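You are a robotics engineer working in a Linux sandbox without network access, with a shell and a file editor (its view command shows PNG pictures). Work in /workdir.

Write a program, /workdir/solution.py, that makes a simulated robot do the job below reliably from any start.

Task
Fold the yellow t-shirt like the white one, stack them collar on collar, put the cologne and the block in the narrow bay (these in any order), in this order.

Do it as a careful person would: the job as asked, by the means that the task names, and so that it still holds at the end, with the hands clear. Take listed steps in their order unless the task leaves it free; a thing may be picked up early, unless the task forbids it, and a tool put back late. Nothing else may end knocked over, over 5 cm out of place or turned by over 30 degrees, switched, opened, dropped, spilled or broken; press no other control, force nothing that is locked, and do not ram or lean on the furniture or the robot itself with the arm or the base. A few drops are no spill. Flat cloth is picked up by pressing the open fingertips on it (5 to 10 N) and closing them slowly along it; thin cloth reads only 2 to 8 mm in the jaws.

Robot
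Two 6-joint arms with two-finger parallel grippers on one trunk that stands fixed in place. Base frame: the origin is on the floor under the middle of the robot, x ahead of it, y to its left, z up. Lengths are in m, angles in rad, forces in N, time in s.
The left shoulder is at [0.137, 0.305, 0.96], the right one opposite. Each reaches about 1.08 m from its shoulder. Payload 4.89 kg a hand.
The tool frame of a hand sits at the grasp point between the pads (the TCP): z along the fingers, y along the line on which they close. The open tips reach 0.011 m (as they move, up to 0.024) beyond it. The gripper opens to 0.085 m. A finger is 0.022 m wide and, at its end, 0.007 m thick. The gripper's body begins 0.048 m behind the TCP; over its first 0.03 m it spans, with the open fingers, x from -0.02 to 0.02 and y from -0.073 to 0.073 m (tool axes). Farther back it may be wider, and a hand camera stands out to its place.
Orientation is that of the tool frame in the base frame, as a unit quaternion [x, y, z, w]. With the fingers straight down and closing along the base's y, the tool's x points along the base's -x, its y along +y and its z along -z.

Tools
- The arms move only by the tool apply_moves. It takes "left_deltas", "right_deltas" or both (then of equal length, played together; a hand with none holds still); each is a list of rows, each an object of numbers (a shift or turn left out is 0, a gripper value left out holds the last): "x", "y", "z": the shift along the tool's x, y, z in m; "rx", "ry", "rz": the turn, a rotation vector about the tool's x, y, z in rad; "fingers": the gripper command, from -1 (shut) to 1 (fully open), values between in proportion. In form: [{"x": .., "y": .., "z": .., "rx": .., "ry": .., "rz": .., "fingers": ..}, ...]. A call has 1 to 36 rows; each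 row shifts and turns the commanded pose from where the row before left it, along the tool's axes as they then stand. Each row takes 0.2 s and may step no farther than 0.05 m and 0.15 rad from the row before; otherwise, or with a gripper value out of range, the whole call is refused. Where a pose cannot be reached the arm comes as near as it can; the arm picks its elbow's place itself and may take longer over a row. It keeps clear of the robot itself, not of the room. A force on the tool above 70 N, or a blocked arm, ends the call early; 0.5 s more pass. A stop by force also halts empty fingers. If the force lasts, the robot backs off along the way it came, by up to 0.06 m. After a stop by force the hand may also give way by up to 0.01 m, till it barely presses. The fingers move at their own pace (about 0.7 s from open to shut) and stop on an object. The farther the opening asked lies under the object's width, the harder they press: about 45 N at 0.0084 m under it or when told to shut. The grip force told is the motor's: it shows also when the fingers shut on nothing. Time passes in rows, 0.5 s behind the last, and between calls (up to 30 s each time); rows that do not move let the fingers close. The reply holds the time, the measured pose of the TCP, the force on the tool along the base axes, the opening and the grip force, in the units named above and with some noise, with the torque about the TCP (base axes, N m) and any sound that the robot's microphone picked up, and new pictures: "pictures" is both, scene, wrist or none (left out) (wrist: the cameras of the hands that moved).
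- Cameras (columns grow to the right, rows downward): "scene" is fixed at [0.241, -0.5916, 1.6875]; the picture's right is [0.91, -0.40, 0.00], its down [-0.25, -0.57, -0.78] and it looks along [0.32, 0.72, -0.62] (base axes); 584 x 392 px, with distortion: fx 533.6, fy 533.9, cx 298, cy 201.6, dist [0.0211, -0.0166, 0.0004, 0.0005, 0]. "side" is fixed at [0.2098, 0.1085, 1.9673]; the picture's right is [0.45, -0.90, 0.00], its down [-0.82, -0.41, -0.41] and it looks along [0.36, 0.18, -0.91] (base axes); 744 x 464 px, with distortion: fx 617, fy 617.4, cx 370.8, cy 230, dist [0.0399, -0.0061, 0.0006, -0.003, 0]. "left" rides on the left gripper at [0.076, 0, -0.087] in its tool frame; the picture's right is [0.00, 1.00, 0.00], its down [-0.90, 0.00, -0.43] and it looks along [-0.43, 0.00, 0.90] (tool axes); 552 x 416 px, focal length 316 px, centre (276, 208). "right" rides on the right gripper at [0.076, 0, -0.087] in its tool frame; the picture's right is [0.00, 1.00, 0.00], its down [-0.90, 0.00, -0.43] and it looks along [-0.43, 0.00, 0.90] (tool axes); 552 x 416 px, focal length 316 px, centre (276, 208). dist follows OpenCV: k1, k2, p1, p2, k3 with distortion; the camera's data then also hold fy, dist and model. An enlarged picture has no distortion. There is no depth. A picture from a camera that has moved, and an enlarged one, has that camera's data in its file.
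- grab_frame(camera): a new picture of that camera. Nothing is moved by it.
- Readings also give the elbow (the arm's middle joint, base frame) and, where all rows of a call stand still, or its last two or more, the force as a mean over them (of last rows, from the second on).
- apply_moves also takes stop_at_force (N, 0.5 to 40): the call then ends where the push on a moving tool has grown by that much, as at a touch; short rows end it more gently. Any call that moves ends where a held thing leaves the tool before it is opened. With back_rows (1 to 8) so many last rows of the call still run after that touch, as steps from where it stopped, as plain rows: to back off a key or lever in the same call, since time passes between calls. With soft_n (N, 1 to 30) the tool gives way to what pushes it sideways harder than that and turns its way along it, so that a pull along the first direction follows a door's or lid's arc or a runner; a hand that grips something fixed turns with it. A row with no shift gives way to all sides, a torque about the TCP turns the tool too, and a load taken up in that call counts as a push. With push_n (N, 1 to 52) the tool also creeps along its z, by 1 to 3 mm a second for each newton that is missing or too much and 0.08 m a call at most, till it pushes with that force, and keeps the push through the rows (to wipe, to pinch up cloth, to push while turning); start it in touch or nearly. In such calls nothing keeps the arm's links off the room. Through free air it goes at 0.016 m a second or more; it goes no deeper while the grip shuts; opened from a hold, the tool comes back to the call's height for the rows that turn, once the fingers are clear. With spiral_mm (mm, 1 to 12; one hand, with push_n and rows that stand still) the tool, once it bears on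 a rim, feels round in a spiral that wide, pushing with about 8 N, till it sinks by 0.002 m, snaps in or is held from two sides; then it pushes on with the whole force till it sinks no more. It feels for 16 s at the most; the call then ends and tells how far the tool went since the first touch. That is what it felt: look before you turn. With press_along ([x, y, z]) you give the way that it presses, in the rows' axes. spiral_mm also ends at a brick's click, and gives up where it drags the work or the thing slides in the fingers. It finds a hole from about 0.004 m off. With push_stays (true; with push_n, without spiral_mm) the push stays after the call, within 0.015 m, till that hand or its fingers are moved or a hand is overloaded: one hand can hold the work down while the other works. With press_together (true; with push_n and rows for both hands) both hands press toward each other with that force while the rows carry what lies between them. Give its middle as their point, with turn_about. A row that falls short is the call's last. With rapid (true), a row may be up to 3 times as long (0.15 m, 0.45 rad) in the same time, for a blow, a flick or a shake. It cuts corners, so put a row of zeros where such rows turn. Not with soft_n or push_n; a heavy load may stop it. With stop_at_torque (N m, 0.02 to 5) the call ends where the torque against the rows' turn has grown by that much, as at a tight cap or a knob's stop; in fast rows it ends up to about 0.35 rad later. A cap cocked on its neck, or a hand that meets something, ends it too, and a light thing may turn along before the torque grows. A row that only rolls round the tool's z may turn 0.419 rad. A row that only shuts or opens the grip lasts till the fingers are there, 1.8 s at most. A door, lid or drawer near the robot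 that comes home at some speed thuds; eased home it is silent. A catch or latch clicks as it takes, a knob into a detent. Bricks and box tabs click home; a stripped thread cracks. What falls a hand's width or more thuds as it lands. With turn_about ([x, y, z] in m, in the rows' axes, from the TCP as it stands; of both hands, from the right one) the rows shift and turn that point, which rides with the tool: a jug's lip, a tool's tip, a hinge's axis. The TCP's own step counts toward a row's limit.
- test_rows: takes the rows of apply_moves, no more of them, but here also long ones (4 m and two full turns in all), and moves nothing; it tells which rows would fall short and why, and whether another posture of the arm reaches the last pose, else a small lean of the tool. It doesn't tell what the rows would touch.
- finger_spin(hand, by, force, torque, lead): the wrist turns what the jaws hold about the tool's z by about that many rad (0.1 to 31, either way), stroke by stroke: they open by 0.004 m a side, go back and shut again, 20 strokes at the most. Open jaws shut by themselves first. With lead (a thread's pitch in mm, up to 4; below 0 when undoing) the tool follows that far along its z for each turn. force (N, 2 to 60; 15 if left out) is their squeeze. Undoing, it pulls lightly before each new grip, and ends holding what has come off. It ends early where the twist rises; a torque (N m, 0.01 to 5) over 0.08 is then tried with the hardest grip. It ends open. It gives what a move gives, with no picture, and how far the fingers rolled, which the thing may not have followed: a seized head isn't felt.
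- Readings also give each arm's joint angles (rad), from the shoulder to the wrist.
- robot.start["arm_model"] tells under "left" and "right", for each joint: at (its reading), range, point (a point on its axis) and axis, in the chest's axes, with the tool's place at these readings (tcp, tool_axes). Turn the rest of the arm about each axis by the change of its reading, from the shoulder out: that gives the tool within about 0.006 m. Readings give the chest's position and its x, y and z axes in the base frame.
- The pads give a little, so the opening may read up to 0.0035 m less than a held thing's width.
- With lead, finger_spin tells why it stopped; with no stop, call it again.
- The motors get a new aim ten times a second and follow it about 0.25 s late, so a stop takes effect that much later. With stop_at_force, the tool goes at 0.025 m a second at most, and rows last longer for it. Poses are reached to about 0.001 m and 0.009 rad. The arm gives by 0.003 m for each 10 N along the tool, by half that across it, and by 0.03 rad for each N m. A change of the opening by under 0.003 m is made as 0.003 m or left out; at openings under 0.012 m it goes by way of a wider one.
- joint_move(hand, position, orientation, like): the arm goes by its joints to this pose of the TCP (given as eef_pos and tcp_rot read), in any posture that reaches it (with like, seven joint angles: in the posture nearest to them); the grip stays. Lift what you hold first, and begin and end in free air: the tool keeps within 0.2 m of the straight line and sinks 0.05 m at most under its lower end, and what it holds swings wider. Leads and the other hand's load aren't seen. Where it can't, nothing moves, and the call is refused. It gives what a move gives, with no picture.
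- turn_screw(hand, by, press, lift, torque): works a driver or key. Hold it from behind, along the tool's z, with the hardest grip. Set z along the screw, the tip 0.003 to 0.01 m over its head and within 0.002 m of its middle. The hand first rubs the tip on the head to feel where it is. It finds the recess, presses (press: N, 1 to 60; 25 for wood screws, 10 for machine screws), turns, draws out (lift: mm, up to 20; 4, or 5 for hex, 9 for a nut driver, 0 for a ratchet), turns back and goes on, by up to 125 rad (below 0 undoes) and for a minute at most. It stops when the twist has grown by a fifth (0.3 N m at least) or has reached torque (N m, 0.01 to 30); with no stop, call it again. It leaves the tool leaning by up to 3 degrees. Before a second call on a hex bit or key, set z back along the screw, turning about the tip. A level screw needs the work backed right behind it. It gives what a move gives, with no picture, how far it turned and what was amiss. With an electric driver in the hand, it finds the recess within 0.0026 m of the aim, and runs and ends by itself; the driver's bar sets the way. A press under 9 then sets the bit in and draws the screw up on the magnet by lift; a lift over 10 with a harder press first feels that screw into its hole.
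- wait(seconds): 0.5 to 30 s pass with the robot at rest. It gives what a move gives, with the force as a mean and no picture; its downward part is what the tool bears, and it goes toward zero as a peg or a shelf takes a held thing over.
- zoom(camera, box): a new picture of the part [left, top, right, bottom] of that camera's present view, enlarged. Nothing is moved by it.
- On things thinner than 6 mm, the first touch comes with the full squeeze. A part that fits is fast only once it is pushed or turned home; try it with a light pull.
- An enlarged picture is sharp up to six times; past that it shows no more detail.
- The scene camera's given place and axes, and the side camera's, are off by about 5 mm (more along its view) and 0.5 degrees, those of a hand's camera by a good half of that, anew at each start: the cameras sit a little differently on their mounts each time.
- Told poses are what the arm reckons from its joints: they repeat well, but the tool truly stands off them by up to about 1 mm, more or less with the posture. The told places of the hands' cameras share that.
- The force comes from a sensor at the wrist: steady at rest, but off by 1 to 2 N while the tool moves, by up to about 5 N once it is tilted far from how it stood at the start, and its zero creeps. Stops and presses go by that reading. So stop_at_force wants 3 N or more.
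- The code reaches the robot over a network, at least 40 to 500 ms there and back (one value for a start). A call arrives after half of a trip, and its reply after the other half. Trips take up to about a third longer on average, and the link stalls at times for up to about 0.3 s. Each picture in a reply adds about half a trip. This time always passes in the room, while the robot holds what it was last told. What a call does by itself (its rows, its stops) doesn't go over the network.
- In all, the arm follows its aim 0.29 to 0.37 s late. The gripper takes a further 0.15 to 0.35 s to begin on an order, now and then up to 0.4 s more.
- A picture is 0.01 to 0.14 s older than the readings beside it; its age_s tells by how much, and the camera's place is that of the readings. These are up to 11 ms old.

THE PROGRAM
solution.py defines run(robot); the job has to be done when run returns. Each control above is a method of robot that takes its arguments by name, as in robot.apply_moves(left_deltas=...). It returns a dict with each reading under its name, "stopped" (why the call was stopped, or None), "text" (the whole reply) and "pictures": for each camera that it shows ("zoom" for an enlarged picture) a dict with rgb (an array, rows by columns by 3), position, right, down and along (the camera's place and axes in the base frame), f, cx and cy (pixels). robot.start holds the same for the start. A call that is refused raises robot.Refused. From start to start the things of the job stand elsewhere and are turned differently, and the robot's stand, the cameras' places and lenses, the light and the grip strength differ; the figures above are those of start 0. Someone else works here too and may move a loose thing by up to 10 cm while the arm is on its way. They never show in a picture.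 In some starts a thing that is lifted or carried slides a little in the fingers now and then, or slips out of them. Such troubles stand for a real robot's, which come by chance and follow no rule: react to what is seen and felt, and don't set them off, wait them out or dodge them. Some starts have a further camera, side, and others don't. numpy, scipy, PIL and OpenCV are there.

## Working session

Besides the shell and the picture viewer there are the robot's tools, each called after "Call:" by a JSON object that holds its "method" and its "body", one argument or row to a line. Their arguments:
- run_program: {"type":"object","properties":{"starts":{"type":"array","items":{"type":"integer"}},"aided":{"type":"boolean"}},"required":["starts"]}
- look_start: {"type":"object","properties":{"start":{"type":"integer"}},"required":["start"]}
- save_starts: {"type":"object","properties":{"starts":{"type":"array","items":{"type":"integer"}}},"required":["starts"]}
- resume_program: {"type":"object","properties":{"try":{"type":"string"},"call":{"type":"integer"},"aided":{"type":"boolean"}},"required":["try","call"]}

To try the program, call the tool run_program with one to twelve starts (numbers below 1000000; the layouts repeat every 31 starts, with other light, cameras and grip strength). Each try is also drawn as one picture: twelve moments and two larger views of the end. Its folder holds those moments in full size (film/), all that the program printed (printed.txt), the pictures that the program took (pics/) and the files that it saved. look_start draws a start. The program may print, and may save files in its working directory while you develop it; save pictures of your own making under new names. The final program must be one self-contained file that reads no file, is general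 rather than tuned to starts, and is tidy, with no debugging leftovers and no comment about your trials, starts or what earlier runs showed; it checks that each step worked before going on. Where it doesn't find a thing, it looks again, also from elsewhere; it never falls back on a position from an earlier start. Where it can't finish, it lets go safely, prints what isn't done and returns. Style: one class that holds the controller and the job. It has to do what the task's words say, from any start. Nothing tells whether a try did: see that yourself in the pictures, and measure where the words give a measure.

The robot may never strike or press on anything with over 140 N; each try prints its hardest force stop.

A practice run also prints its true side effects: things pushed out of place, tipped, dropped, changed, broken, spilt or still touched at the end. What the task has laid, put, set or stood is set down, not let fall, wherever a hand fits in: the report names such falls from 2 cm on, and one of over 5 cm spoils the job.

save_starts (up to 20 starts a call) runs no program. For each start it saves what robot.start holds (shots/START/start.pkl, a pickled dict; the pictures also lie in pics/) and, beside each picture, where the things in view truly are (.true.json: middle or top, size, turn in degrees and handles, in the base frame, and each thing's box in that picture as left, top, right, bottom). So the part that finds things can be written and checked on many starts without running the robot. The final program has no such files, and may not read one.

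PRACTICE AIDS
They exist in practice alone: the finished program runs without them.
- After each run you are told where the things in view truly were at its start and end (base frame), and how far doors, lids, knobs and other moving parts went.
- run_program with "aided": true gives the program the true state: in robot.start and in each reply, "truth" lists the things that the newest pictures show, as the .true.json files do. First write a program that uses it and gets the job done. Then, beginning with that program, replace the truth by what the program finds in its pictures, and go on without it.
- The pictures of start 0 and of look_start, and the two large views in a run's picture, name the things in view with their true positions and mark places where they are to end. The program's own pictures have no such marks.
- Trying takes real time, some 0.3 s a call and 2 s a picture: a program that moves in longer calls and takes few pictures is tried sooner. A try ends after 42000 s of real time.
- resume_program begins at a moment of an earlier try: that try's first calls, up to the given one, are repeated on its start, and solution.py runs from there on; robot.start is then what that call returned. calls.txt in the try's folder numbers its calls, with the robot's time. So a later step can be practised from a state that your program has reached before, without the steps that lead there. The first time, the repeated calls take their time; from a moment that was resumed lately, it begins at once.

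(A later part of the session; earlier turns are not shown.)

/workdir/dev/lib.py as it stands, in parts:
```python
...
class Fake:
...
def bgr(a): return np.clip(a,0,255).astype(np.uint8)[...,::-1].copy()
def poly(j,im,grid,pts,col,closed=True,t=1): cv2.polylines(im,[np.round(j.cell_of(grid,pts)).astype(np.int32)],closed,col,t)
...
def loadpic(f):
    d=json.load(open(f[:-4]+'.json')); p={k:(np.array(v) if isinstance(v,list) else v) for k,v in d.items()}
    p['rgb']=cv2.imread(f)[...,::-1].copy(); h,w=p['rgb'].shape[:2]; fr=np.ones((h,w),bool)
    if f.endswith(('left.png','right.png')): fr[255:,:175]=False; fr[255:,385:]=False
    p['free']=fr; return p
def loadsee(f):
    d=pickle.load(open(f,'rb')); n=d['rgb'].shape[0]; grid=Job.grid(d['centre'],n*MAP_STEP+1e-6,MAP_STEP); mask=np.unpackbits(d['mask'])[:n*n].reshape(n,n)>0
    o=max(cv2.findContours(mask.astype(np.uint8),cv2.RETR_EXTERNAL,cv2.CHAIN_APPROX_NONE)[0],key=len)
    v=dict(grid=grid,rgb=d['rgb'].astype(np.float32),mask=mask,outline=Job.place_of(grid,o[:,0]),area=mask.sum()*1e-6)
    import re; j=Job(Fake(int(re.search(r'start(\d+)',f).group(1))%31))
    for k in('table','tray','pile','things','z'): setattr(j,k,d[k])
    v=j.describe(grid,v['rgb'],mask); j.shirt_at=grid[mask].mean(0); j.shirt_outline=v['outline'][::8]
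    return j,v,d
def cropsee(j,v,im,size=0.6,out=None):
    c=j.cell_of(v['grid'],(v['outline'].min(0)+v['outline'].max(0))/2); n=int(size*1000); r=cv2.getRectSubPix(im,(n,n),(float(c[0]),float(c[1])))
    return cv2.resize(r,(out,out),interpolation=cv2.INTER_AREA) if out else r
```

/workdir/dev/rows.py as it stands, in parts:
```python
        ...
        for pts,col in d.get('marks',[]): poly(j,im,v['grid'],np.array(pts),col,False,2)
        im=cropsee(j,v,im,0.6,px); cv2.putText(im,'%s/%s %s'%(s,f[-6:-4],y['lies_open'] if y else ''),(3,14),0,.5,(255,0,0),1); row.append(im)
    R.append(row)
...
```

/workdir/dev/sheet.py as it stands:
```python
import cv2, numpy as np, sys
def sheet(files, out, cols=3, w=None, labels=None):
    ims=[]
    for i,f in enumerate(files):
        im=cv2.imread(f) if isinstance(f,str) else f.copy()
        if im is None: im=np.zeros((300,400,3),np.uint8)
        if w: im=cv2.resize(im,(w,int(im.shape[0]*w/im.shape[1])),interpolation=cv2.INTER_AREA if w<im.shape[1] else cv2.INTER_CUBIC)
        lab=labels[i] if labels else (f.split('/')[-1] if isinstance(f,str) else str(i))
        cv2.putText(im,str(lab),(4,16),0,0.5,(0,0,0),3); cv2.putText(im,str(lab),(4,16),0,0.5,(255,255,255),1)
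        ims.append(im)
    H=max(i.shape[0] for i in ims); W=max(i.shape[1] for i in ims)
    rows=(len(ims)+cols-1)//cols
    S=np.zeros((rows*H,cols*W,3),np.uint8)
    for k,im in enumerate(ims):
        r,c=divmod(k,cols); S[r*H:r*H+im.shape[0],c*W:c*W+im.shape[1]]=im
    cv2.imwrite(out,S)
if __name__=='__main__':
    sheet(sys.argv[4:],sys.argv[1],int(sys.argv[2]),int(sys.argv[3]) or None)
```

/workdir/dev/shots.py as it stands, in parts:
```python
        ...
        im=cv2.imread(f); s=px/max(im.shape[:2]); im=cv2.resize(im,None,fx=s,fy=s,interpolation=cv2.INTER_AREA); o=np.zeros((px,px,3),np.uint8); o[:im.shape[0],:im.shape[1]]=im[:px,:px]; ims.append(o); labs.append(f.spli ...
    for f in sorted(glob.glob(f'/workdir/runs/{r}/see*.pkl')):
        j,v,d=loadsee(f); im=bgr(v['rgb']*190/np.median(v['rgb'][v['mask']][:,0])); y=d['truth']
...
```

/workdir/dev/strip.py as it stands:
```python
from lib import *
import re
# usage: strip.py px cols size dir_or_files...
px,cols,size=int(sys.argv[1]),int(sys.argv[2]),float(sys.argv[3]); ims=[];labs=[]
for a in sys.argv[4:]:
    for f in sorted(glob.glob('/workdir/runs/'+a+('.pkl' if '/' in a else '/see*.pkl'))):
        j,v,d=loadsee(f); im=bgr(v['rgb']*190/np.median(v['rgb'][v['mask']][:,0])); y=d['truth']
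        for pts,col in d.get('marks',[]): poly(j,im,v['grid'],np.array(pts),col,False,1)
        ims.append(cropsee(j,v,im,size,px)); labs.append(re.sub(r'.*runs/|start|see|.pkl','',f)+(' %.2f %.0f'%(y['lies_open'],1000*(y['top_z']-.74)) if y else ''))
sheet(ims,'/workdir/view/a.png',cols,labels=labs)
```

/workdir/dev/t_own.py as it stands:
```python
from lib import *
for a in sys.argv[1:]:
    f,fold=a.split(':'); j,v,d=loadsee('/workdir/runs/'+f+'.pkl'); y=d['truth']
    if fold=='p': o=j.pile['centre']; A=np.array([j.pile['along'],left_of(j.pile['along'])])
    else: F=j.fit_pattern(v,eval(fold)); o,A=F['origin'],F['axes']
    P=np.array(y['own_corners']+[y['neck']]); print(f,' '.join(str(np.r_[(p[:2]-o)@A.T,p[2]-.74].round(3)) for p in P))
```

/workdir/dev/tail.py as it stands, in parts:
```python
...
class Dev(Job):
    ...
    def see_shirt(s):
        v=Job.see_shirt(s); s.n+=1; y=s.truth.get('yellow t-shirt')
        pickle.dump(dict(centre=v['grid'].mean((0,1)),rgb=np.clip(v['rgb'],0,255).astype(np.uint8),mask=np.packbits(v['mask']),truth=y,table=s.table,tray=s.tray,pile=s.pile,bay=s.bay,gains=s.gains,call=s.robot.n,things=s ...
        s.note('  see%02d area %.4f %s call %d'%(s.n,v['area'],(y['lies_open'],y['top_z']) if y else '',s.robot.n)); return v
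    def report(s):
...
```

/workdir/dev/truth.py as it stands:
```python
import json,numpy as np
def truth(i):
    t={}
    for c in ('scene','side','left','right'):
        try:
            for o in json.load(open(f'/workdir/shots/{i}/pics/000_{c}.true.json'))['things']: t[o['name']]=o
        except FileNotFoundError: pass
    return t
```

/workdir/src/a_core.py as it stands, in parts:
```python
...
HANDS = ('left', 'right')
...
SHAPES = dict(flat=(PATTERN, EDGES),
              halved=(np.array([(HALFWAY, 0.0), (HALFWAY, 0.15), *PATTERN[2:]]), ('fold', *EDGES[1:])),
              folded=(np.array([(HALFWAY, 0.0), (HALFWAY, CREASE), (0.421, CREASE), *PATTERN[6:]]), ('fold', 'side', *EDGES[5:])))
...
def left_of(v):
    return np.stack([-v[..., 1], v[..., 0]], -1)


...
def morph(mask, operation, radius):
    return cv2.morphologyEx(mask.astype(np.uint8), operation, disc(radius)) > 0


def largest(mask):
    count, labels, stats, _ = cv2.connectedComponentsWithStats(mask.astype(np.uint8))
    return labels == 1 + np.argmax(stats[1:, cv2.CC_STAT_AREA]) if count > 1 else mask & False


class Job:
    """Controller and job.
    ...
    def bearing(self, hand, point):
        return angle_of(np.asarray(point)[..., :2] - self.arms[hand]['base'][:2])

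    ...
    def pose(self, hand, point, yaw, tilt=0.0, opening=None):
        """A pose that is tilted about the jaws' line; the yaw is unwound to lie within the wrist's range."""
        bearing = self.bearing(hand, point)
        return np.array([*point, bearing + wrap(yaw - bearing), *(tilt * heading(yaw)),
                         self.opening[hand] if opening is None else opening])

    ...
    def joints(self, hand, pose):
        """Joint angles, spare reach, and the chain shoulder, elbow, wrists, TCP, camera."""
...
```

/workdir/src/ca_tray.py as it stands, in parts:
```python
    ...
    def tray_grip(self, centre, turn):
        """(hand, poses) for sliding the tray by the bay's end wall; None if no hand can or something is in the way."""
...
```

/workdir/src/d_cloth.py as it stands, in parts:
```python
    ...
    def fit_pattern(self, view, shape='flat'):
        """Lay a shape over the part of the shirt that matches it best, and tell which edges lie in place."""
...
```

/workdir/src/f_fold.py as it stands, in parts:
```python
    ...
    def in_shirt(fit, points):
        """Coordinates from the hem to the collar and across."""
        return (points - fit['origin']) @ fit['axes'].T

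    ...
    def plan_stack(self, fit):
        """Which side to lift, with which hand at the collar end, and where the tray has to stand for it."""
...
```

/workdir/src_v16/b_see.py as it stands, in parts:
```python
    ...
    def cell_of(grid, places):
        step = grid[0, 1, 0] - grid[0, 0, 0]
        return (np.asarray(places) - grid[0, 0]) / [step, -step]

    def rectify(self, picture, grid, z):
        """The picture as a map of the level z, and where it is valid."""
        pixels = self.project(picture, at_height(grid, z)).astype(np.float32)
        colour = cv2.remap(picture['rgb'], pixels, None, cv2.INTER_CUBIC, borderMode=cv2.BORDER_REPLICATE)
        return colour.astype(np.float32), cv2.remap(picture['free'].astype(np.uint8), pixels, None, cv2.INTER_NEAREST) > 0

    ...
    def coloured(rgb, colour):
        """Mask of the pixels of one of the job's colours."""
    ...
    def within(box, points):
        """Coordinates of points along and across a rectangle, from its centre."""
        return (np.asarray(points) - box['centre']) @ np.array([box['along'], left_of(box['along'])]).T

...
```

View /workdir/view/a.png

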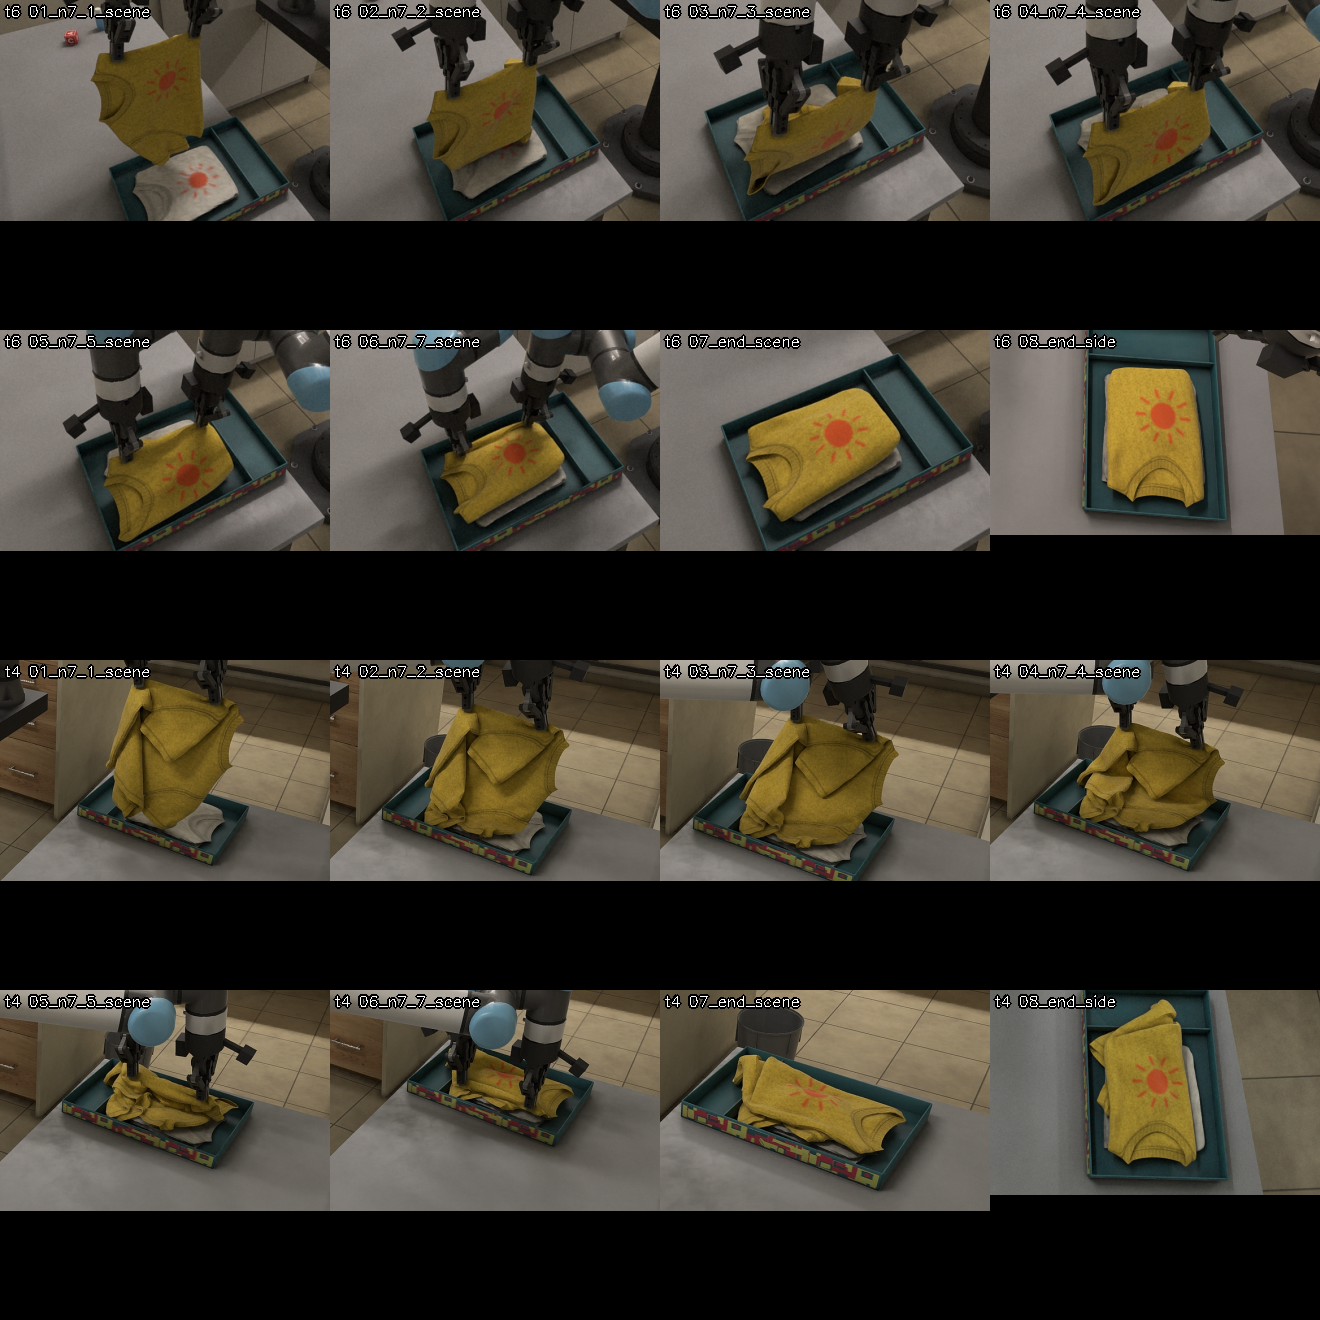

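```bash
cd /workdir/dev; python3 t_own.py "017_start6/see05:'halved'" "017_start4/see08:'halved'" "017_start2/see07:'halved'" "017_start3/see06:'halved'" "017_start1/see06:'halved'"; python3 t_own.py "017_start6/see04:'flat'" "017_start4/see07:'flat'" "017_start2/see06:'flat'" "017_start3/see05:'flat'" "017_start1/see05:'flat'"; python3 strip.py 450 3 0.46 017_start6/see05 017_start4/see08 017_start2/see07 017_start6/see06 017_start4/see09 017_start2/see08
```

```text
017_start6/see05 [0.389 0.122 0.002] [ 0.392 -0.153  0.002] [ 0.314 -0.2    0.001] [0.329 0.172 0.001] [0.427 0.002 0.002]
017_start4/see08 [0.378 0.166 0.002] [ 0.4   -0.129  0.002] [ 0.34  -0.2    0.001] [0.339 0.196 0.001] [ 0.432 -0.008  0.002]
017_start2/see07 [0.376 0.136 0.002] [ 0.376 -0.166  0.001] [ 0.33  -0.19   0.001] [0.334 0.155 0.001] [0.418 0.005 0.002]
017_start3/see06 [0.364 0.144 0.002] [ 0.355 -0.136  0.001] [ 0.341 -0.174  0.001] [0.386 0.181 0.01 ] [ 0.436 -0.016  0.003]
017_start1/see06 [0.372 0.157 0.005] [ 0.372 -0.133  0.007] [ 0.313 -0.186  0.001] [0.33  0.167 0.001] [ 0.433 -0.001  0.004]
017_start6/see04 [0.002 0.128 0.01 ] [ 0.014 -0.142  0.013] [ 0.329 -0.234  0.008] [0.296 0.159 0.001] [0.398 0.015 0.002]
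017_start4/see07 [0.008 0.141 0.01 ] [ 0.006 -0.154  0.018] [ 0.334 -0.209  0.001] [0.333 0.164 0.001] [ 0.416 -0.008  0.002]
017_start2/see06 [-0.003  0.138  0.008] [ 0.    -0.139  0.011] [ 0.306 -0.136  0.001] [0.301 0.115 0.001] [0.399 0.007 0.002]
017_start3/see05 [0.03  0.134 0.008] [ 0.006 -0.145  0.013] [ 0.328 -0.15   0.001] [0.298 0.101 0.022] [ 0.425 -0.008  0.002]
017_start1/see05 [0.005 0.147 0.002] [ 0.017 -0.123  0.002] [ 0.303 -0.173  0.001] [0.312 0.185 0.001] [0.426 0.006 0.005]
```

View /workdir/view/a.png

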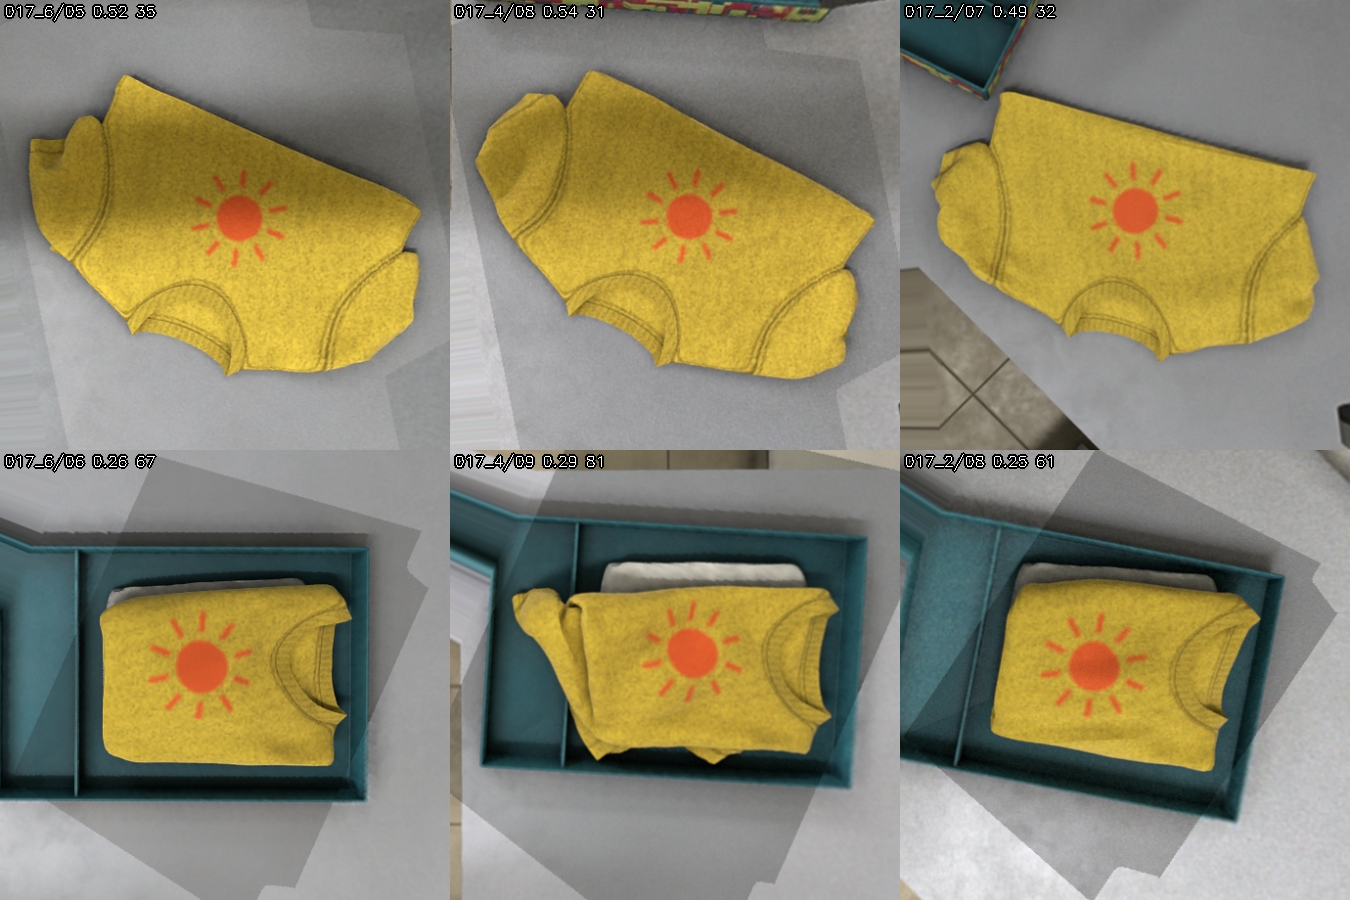

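```bash
cd /workdir/runs; sed -n 66,76p 017_start0/calls.txt | cut -c1-260; echo; sed -n 116,126p 017_start1/calls.txt | cut -c1-260; echo; cat 017_start1/printed.txt | tail -5; ls 017_start3/film 017_start3/pics | head -60
```

```text
66 189.6 s apply_moves
67 190.9 s apply_moves
68 192.4 s apply_moves
69 200.7 s apply_moves
70 204.6 s apply_moves
71 208.8 s apply_moves
72 211.2 s apply_moves
73 215.7 s apply_moves
74 215.9 s grab_frame
75 216.3 s zoom
76 222.4 s apply_moves

116 289.9 s apply_moves
117 294.0 s apply_moves
118 297.6 s apply_moves
119 299.6 s apply_moves
120 305.7 s apply_moves
121 305.9 s grab_frame
122 306.2 s zoom
123 308.4 s apply_moves
124 308.6 s grab_frame
125 309.0 s zoom

  File "solution.py", line 1568, in fold_onto_pile
    plan = self.plan_stack(fit)
  File "solution.py", line 1562, in plan_stack
    raise Failed('the tray cannot be brought within reach of both hands')
<run_path>.Failed: the tray cannot be brought within reach of both hands
017_start3/film:
00_0s.png
01_18s.png
02_59s.png
03_78s.png
04_105s.png
05_126s.png
06_158s.png
07_189s.png
08_241s.png
09_288s.png
10_358s.png
11_419s.png

017_start3/pics:
000_left.json
000_left.png
000_right.json
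000_right.png
000_scene.json
000_scene.png
000_side.json
000_side.png
002_left.json
002_left.png
005_left.json
005_left.png
006_scene.json
006_scene.png
011_left.json
011_left.png
014_left.json
014_left.png
015_zoom.json
015_zoom.png
018_left.json
018_left.png
031_left.json
031_left.png
044_left.json
044_left.png
046_left.json
046_left.png
049_left.json
049_left.png
051_left.json
051_left.png
054_left.json
054_left.png
056_left.json
056_left.png
059_left.json
059_left.png
061_left.json
061_left.png
064_left.json
064_left.png
066_left.json
066_left.png
069_left.json
```

View /workdir/runs/017_start1/film.png

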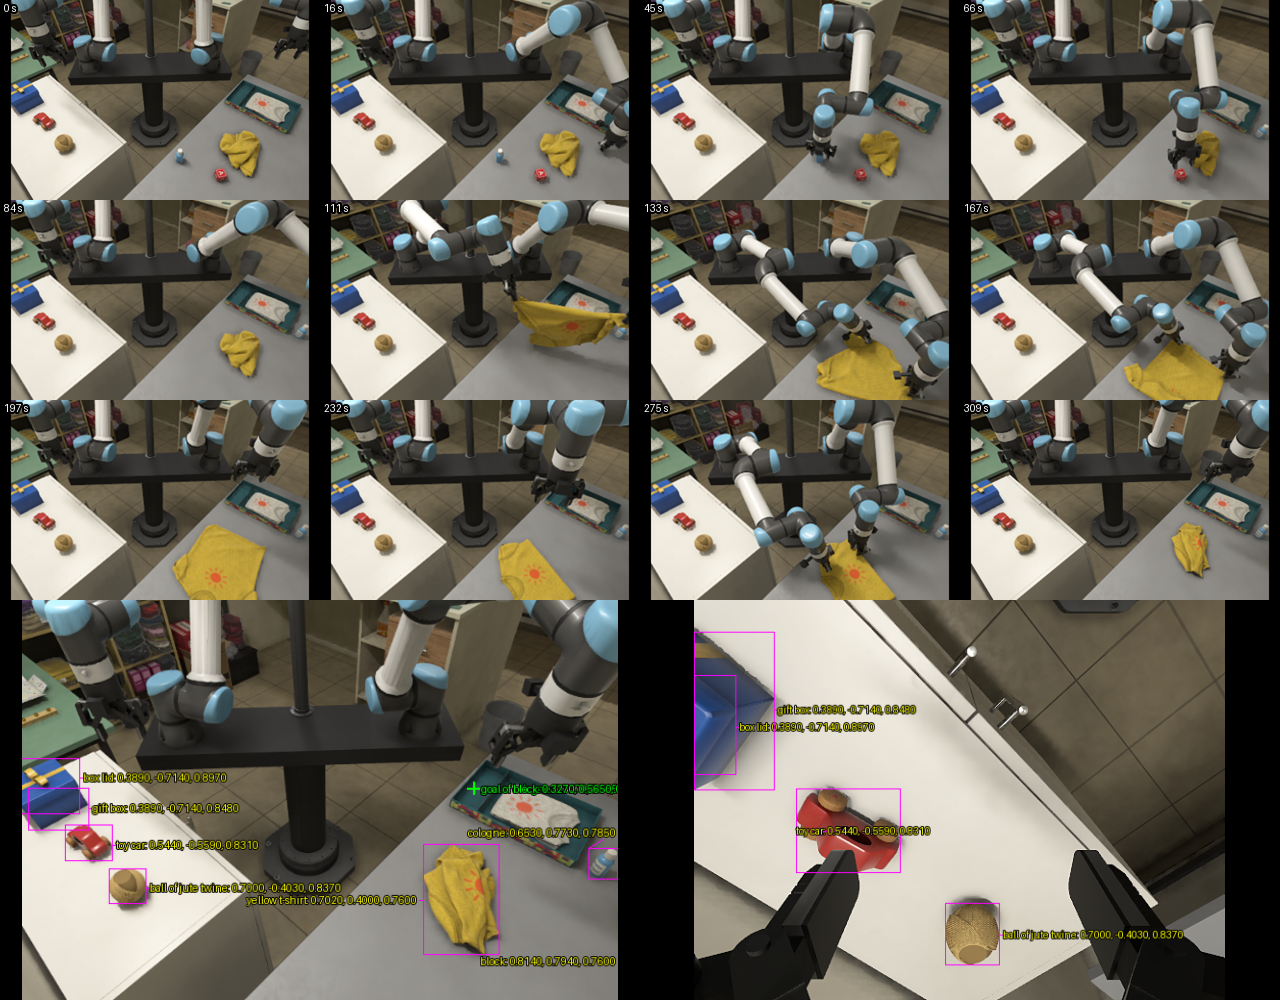

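```bash
cd /workdir/dev; cat > fits.py <<'EOF'
from lib import *
import re
# usage: fits.py px cols run/seeNN[:shape] | run ...
px,cols=int(sys.argv[1]),int(sys.argv[2]); ims=[];labs=[]
for a in sys.argv[3:]:
    a,_,shape=a.partition(':'); shape=shape or 'flat'
    for f in sorted(glob.glob('/workdir/runs/'+a+('.pkl' if '/' in a else '/see*.pkl'))):
        j,v,d=loadsee(f); im=bgr(v['rgb']*190/np.median(v['rgb'][v['mask']][:,0])); y=d['truth']
        F=j.fit_pattern(v,shape); h=SHAPES[shape][0]; poly(j,im,v['grid'],F['origin']+np.vstack([h,h[::-1]*[1,-1]])@F['axes'],(255,0,0),True,2)
        if y:
            for p,c in zip(y['own_corners']+[y['neck']],[(0,0,255)]*2+[(0,160,0)]*2+[(255,0,255)]): cv2.circle(im,tuple(int(k) for k in j.cell_of(v['grid'],np.array(p[:2]))),6,c,-1)
        ims.append(cropsee(j,v,im,0.6,px)); labs.append(re.sub(r'.*runs/|start|see|.pkl','',f)+' s%.2f'%F['score']+(' %.2f'%y['lies_open'] if y else ''))
sheet(ims,'/workdir/view/a.png',cols,labels=labs)
EOF
python3 fits.py 330 4 017_start0/see0[3-9] 017_start4/see0[346] 017_start2/see0[45]
```

```text
(no output)
```

View /workdir/view/a.png

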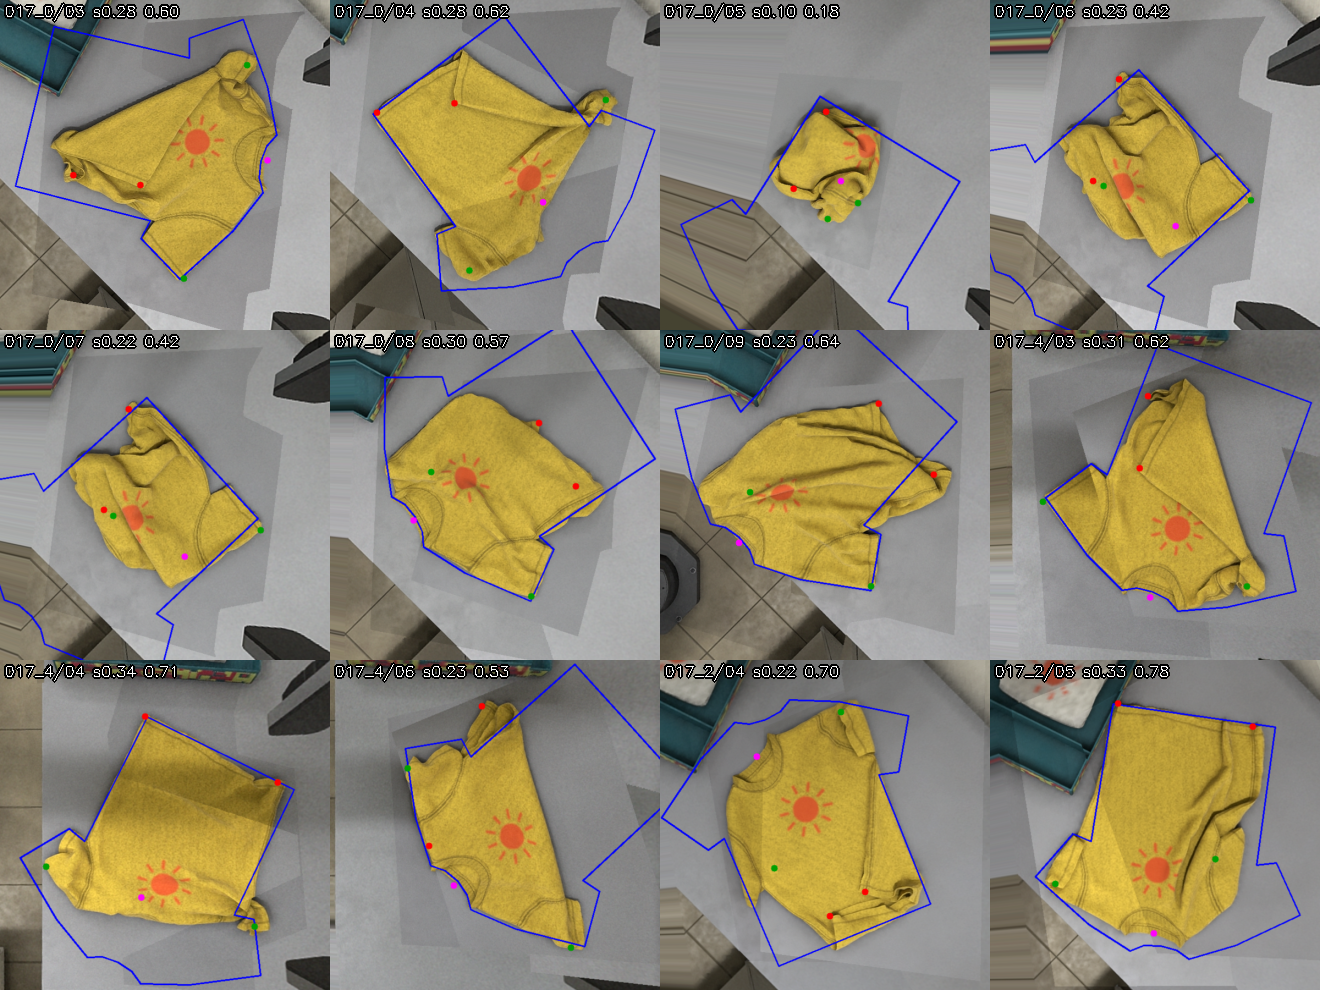

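```bash
cd /workdir/runs; sed -n 88,112p 017_start1/calls.txt | tr '\n' ';'; ls 017_start1/pics | tail -22 | tr '\n' ' '; cd ../dev; python3 - <<'EOF'
from lib import *
j,v,d=loadsee('/workdir/runs/017_start1/see06.pkl'); j.bay=d['bay']
print(j.tray,j.things); j2,v2,d2=loadsee('/workdir/runs/017_start1/see07.pkl'); print(j2.tray)
j.shirt_outline=v['outline'][::4]
F=j.fit_pattern(v,'halved'); p=j.plan_stack(F); print(p)
print(j.tray_grip(*p['slide']))
EOF
```

```text
88 232.1 s zoom;89 237.0 s apply_moves;90 237.2 s grab_frame;91 243.2 s apply_moves;92 244.3 s apply_moves;93 245.9 s apply_moves;94 247.0 s apply_moves;95 248.1 s apply_moves;96 250.5 s apply_moves;97 250.7 s grab_frame;98 253.2 s apply_moves;99 254.2 s apply_moves;100 255.9 s apply_moves;101 256.9 s apply_moves;102 258.0 s apply_moves;103 260.4 s apply_moves;104 260.6 s grab_frame;105 263.2 s apply_moves;106 264.3 s apply_moves;107 265.9 s apply_moves;108 267.0 s apply_moves;109 268.0 s apply_moves;110 270.5 s apply_moves;111 270.6 s grab_frame;112 275.2 s apply_moves;100_zoom.json 100_zoom.png 112_left.json 112_left.png 114_zoom.json 114_zoom.png 116_left.json 116_left.png 124_left.json 124_left.png 132_left.json 132_left.png 139_left.json 139_left.png 152_left.json 152_left.png 153_zoom.json 153_zoom.png 155_left.json 155_left.png 156_zoom.json 156_zoom.png {'centre': array([0.419, 0.667]), 'along': array([0.682, 0.731]), 'size': array([0.36 , 0.244])} {'cologne': {'place': array([0.652, 0.772]), 'yaw': np.float64(0.820267608706826)}, 'block': {'place': array([0.811, 0.792]), 'yaw': np.float64(2.21653101030229)}}
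{'centre': array([0.42 , 0.667]), 'along': array([0.681, 0.733]), 'size': array([0.359, 0.245])}
{'cost': np.float64(1.50443101530482), 'order': -1, 'side': -1, 'slide': (array([0.519, 0.427]), np.float64(-1.5707963267948966)), 'places': {'left': array([0.728, 0.308]), 'right': array([0.799, 0.164])}, 'poses': {'left': array([ 0.728,  0.308,  0.742, -1.116,  0.   , -0.   ,  0.036]), 'right': array([ 0.799,  0.164,  0.742,  1.894, -0.095,  0.284,  0.036])}}
('right', array([[ 0.342,  0.496,  0.756,  2.391, -0.366,  0.341,  0.   ],
       [ 0.333,  0.49 ,  0.756,  2.304, -0.335,  0.372,  0.   ],
       [ 0.325,  0.485,  0.756,  2.217, -0.301,  0.399,  0.   ],
       [ 0.317,  0.482,  0.756,  2.129, -0.265,  0.424,  0.   ],
       [ 0.31 ,  0.479,  0.756,  2.042, -0.227,  0.446,  0.   ],
       [ 0.305,  0.478,  0.756,  1.955, -0.187,  0.464,  0.   ],
       [ 0.3  ,  0.478,  0.756,  1.867, -0.146,  0.478,  0.   ],
       [ 0.297,  0.478,  0.756,  1.78 , -0.104,  0.489,  0.   ],
       [ 0.295,  0.479,  0.756,  1.693, -0.061,  0.496,  0.   ],
       [ 0.294,  0.481,  0.756,  1.606, -0.017,  0.5  ,  0.   ],
       [ 0.294,  0.483,  0.756,  1.518,  0.026,  0.499,  0.   ],
       [ 0.296,  0.486,  0.756,  1.431,  0.07 ,  0.495,  0.   ],
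       [ 0.299,  0.489,  0.756,  1.344,  0.112,  0.487,  0.   ],
       [ 0.304,  0.492,  0.756,  1.257,  0.155,  0.476,  0.   ],
       [ 0.31 ,  0.495,  0.756,  1.169,  0.195,  0.46 ,  0.   ],
       [ 0.318,  0.498,  0.756,  1.082,  0.235,  0.441,  0.   ],
       [ 0.326,  0.5  ,  0.756,  0.995,  0.272,  0.419,  0.   ],
       [ 0.337,  0.503,  0.756,  0.908,  0.308,  0.394,  0.   ],
       [ 0.348,  0.504,  0.756,  0.82 ,  0.341,  0.366,  0.   ]]))
```

```bash
cd /workdir/runs; ls 017_start6/pics | grep png | tail -12 | tr '\n' ' '; ls 017_start4/pics | grep png | tail -14 | tr '\n' ' '; cd ../dev; python3 - <<'EOF'
from lib import *
fs=['017_start3/pics/031_left','017_start3/pics/044_left','017_start3/pics/046_left','017_start3/pics/049_left']
fs=['/workdir/runs/'+f+'.png' for f in fs]+['/workdir/runs/017_start3/film/03_78s.png','/workdir/runs/017_start3/film/04_105s.png']+sorted(glob.glob('/workdir/runs/017_start4/pics/*.png'))[-10:-7]
ims=[cv2.resize(cv2.imread(f),(460,346)) for f in fs]
sheet(ims,'/workdir/view/a.png',3,labels=[f[-22:] for f in fs])
EOF
```

```text
127_zoom.png 129_zoom.png 131_zoom.png 133_zoom.png 137_left.png 138_zoom.png 139_zoom.png 140_zoom.png 142_left.png 151_left.png 153_right.png 163_right.png 157_zoom.png 158_zoom.png 159_zoom.png 161_right.png 173_right.png 176_right.png 179_right.png 182_right.png 185_right.png 189_left.png 191_right.png 193_right.png 195_right.png 197_left.png 
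```

View /workdir/view/a.png

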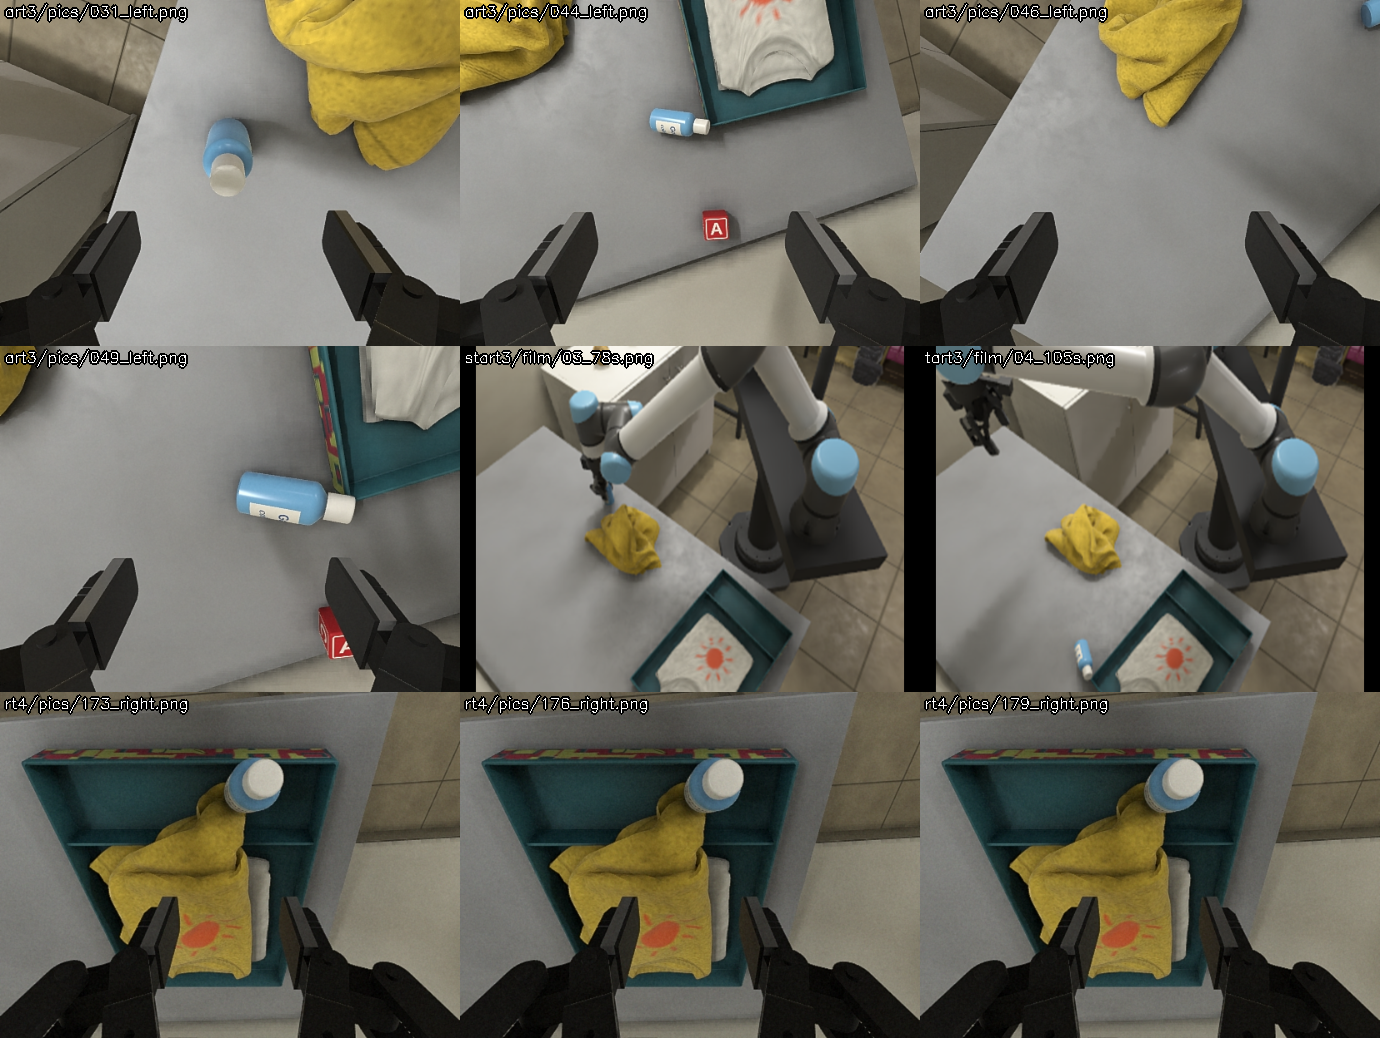

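```bash
cd /workdir/dev; cat > rows2.py <<'EOF'
from lib import *
# usage: rows2.py px cols size run/seeGLOB...
px,cols,size=int(sys.argv[1]),int(sys.argv[2]),float(sys.argv[3]); R=[]
for a in sys.argv[4:]:
    row=[]
    for f in sorted(glob.glob('/workdir/runs/'+a+'.pkl'))[:cols]:
        j,v,d=loadsee(f); im=bgr(v['rgb']*190/np.median(v['rgb'][v['mask']][:,0])); y=d['truth']
        im=cropsee(j,v,im,size,px); cv2.putText(im,'%s/%s %s'%(f.split('start')[1].split('/')[0],f[-6:-4],y['lies_open'] if y else ''),(3,14),0,.5,(255,0,0),1); row.append(im)
    R.append(np.hstack(row+[np.zeros((px,px,3),np.uint8)]*(cols-len(row))))
cv2.imwrite('/workdir/view/a.png',np.vstack(R))
EOF
python3 rows2.py 230 4 0.6 015_start{15,1,20,6,29}/see0[3-6]; python3 - <<'EOF'
from lib import *
j=Job(Fake(4))
for h in HANDS:
    print(h,j.arms[h]['limits'][-1],j.arms[h]['offset'],j.arms[h]['tool'],j.arms[h]['wrist'])
    for p in ([0.6,0.1,0.8],[0.45,0.3,0.8]):
        b=j.bearing(h,p)
        print([j.joints(h,j.pose(h,p,b+d))[0][-1].round(2) for d in (0,1,-1,3,-3)])
EOF
```

```text
left [-3.054  3.054] -0.13398152999999996 0.2421204400000002 0.10007385
[np.float64(-0.22), np.float64(0.78), np.float64(-1.22), np.float64(2.78), np.float64(3.07)]
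[np.float64(-0.33), np.float64(0.67), np.float64(-1.33), np.float64(2.67), np.float64(2.95)]
right [-3.054  3.054] 0.13402851999999996 0.24207985999999998 0.10005793999999998
[np.float64(-0.18), np.float64(-1.18), np.float64(0.82), np.float64(3.1), np.float64(2.82)]
[np.float64(-0.16), np.float64(-1.16), np.float64(0.84), np.float64(3.12), np.float64(2.84)]
```

View /workdir/view/a.png

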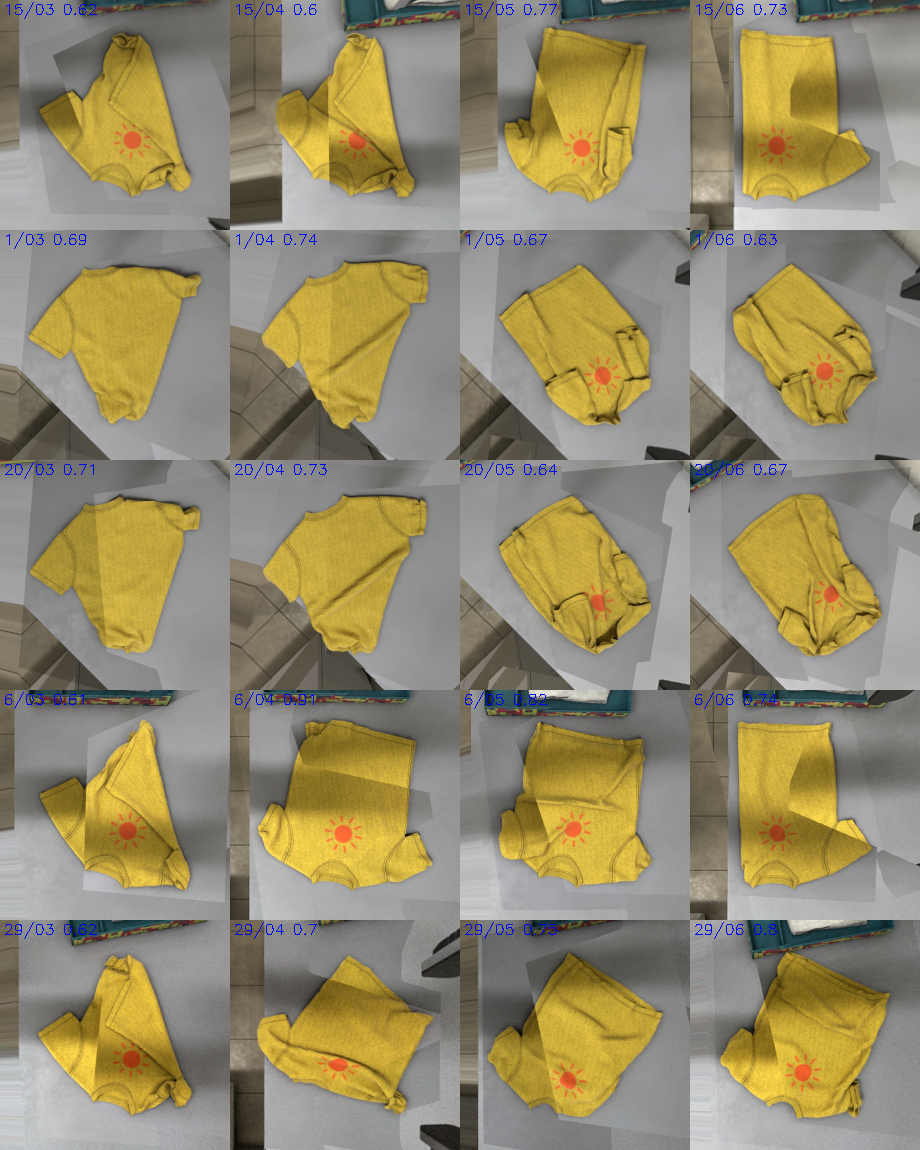

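```bash
cd /workdir/dev; cat > t_end.py <<'EOF'
from lib import *
import os
# usage: t_end.py px cols run/seeNN ... : rectifies the last hand picture before that call into the pile's frame
def pile_map(j,p,h,size=0.32):
    t=(np.arange(int(size*1000))+.5)*.001-size/2; U,V=np.meshgrid(t,-t); g=j.pile['centre']+U[...,None]*j.pile['along']+V[...,None]*left_of(j.pile['along'])
    return j.rectify(p,g,j.z+h),U,V
if __name__=='__main__':
  ims=[];labs=[]
  for a in sys.argv[3:]:
    f='/workdir/runs/'+a+'.pkl'; j,v,d=loadsee(f); R=os.path.dirname(f)
    calls=[l.split() for l in open(R+'/calls.txt')]; n=sum(c[-1] in('grab_frame','zoom') for c in calls[:d['call']])
    fs=[x for x in sorted(glob.glob(R+'/pics/*.png')) if '/000_' not in x][:n]; p=loadpic([x for x in fs if x.endswith(('left.png','right.png'))][-1])
    (rgb,ok),U,V=pile_map(j,p,0.04); m=largest(j.coloured(rgb,'yellow')); L,W=j.pile['size']/2
    print(a,'eye',j.within(j.pile,p['position'][:2]),'u',np.array([U[m].min()+L,U[m].max()-L]),'v',np.array([V[m].min()+W,V[m].max()-W]),j.pile['size'],'top',d['truth']['top_z'] if d['truth'] else '')
    im=cv2.resize(bgr(rgb*190/np.median(rgb[m][:,0])),(int(sys.argv[1]),)*2); k=int(sys.argv[1])/0.32
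    cv2.rectangle(im,(int((.16-L)*k),int((.16-W)*k)),(int((.16+L)*k),int((.16+W)*k)),(255,0,0),1); ims.append(im); labs.append(a)
  sheet(ims,'/workdir/view/a.png',int(sys.argv[2]),labels=labs)
EOF
python3 t_end.py 400 3 017_start6/see06 017_start2/see08 017_start4/see09; python3 - <<'EOF'
from lib import *
from t_end import pile_map
a=cv2.imread('/workdir/view/a.png'); row=[]
for r,n in (('017_start6','see01'),('017_start2','see01'),('017_start4','see01')):
    j,v,d=loadsee(f'/workdir/runs/{r}/{n}.pkl'); f=[x for x in sorted(glob.glob(f'/workdir/runs/{r}/pics/*.png')) if '/000_' not in x][1]; p=loadpic(f)
    (rgb,ok),U,V=pile_map(j,p,0.022); o=largest(morph(j.coloured(rgb,'orange')|j.coloured(rgb,'red'),cv2.MORPH_OPEN,8)); print(f,U[o].mean()+j.pile['size'][0]/2,V[o].mean(),np.sqrt(o.sum()/np.pi))
    row.append(cv2.resize(bgr(rgb*220/np.percentile(rgb,90)),(400,400)))
cv2.imwrite('/workdir/view/a.png',np.vstack([a,np.hstack(row)]))
for f,s in (('017_start6/see04','flat'),('017_start4/see07','flat'),('017_start1/see05','flat'),('017_start3/see05','flat'),('017_start3/see03','flat'),('017_start6/see05','halved'),('017_start4/see08','halved'),('017_start2/see07','halved'),('017_start1/see06','halved'),('017_start3/see06','halved')):
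    j,v,d=loadsee('/workdir/runs/'+f+'.pkl'); F=j.fit_pattern(v,s); o=largest(morph(j.coloured(v['rgb'],'orange')&v['mask'],cv2.MORPH_OPEN,8)); c=j.in_shirt(F,v['grid'][o].mean(0))
    I=j.in_shirt(F,v['outline']); mid=I[abs(I[:,1]-c[1])<0.01,0]; print(f,'sun',c,'r %.1f'%np.sqrt(o.sum()/np.pi),'low %.3f notch %.3f tips %.3f'%(mid.min()-c[0],mid.max()-c[0],I[:,0].max()-c[0]))
EOF
```

```text
017_start6/see06 eye [-0.108  0.053] u [-0.003  0.016] v [-0.001 -0.007] [0.219 0.18 ] top 0.807
017_start2/see08 eye [-0.089  0.044] u [-0.006  0.023] v [-0.007 -0.014] [0.216 0.179] top 0.801
017_start4/see09 eye [-0.168  0.068] u [-0.051  0.007] v [-0.016 -0.021] [0.218 0.179] top 0.821
/workdir/runs/017_start6/pics/005_left.png 0.07481955922866235 0.001205234159779613 21.498510523728477
/workdir/runs/017_start2/pics/005_left.png 0.07357835878893343 0.0034108978752570244 21.550269695346056
/workdir/runs/017_start4/pics/005_left.png 0.07418639583963149 0.00281791483113069 20.821576909118168
017_start6/see04 sun [0.285 0.017] r 23.1 low -0.285 notch 0.117 tips 0.136
017_start4/see07 sun [0.285 0.005] r 22.8 low -0.281 notch 0.129 tips 0.141
017_start1/see05 sun [0.283 0.003] r 23.4 low -0.280 notch 0.139 tips 0.153
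017_start3/see05 sun [ 0.299 -0.003] r 23.0 low -0.298 notch 0.126 tips 0.140
017_start3/see03 sun [0.298 0.003] r 23.3 low -0.182 notch 0.130 tips 0.144
017_start6/see05 sun [0.29  0.008] r 23.6 low -0.086 notch 0.138 tips 0.151
017_start4/see08 sun [0.294 0.004] r 23.5 low -0.090 notch 0.135 tips 0.148
017_start2/see07 sun [ 0.294 -0.009] r 23.2 low -0.085 notch 0.127 tips 0.141
017_start1/see06 sun [ 0.292 -0.004] r 23.3 low -0.089 notch 0.138 tips 0.150
017_start3/see06 sun [ 0.304 -0.004] r 23.6 low -0.103 notch 0.137 tips 0.152
```

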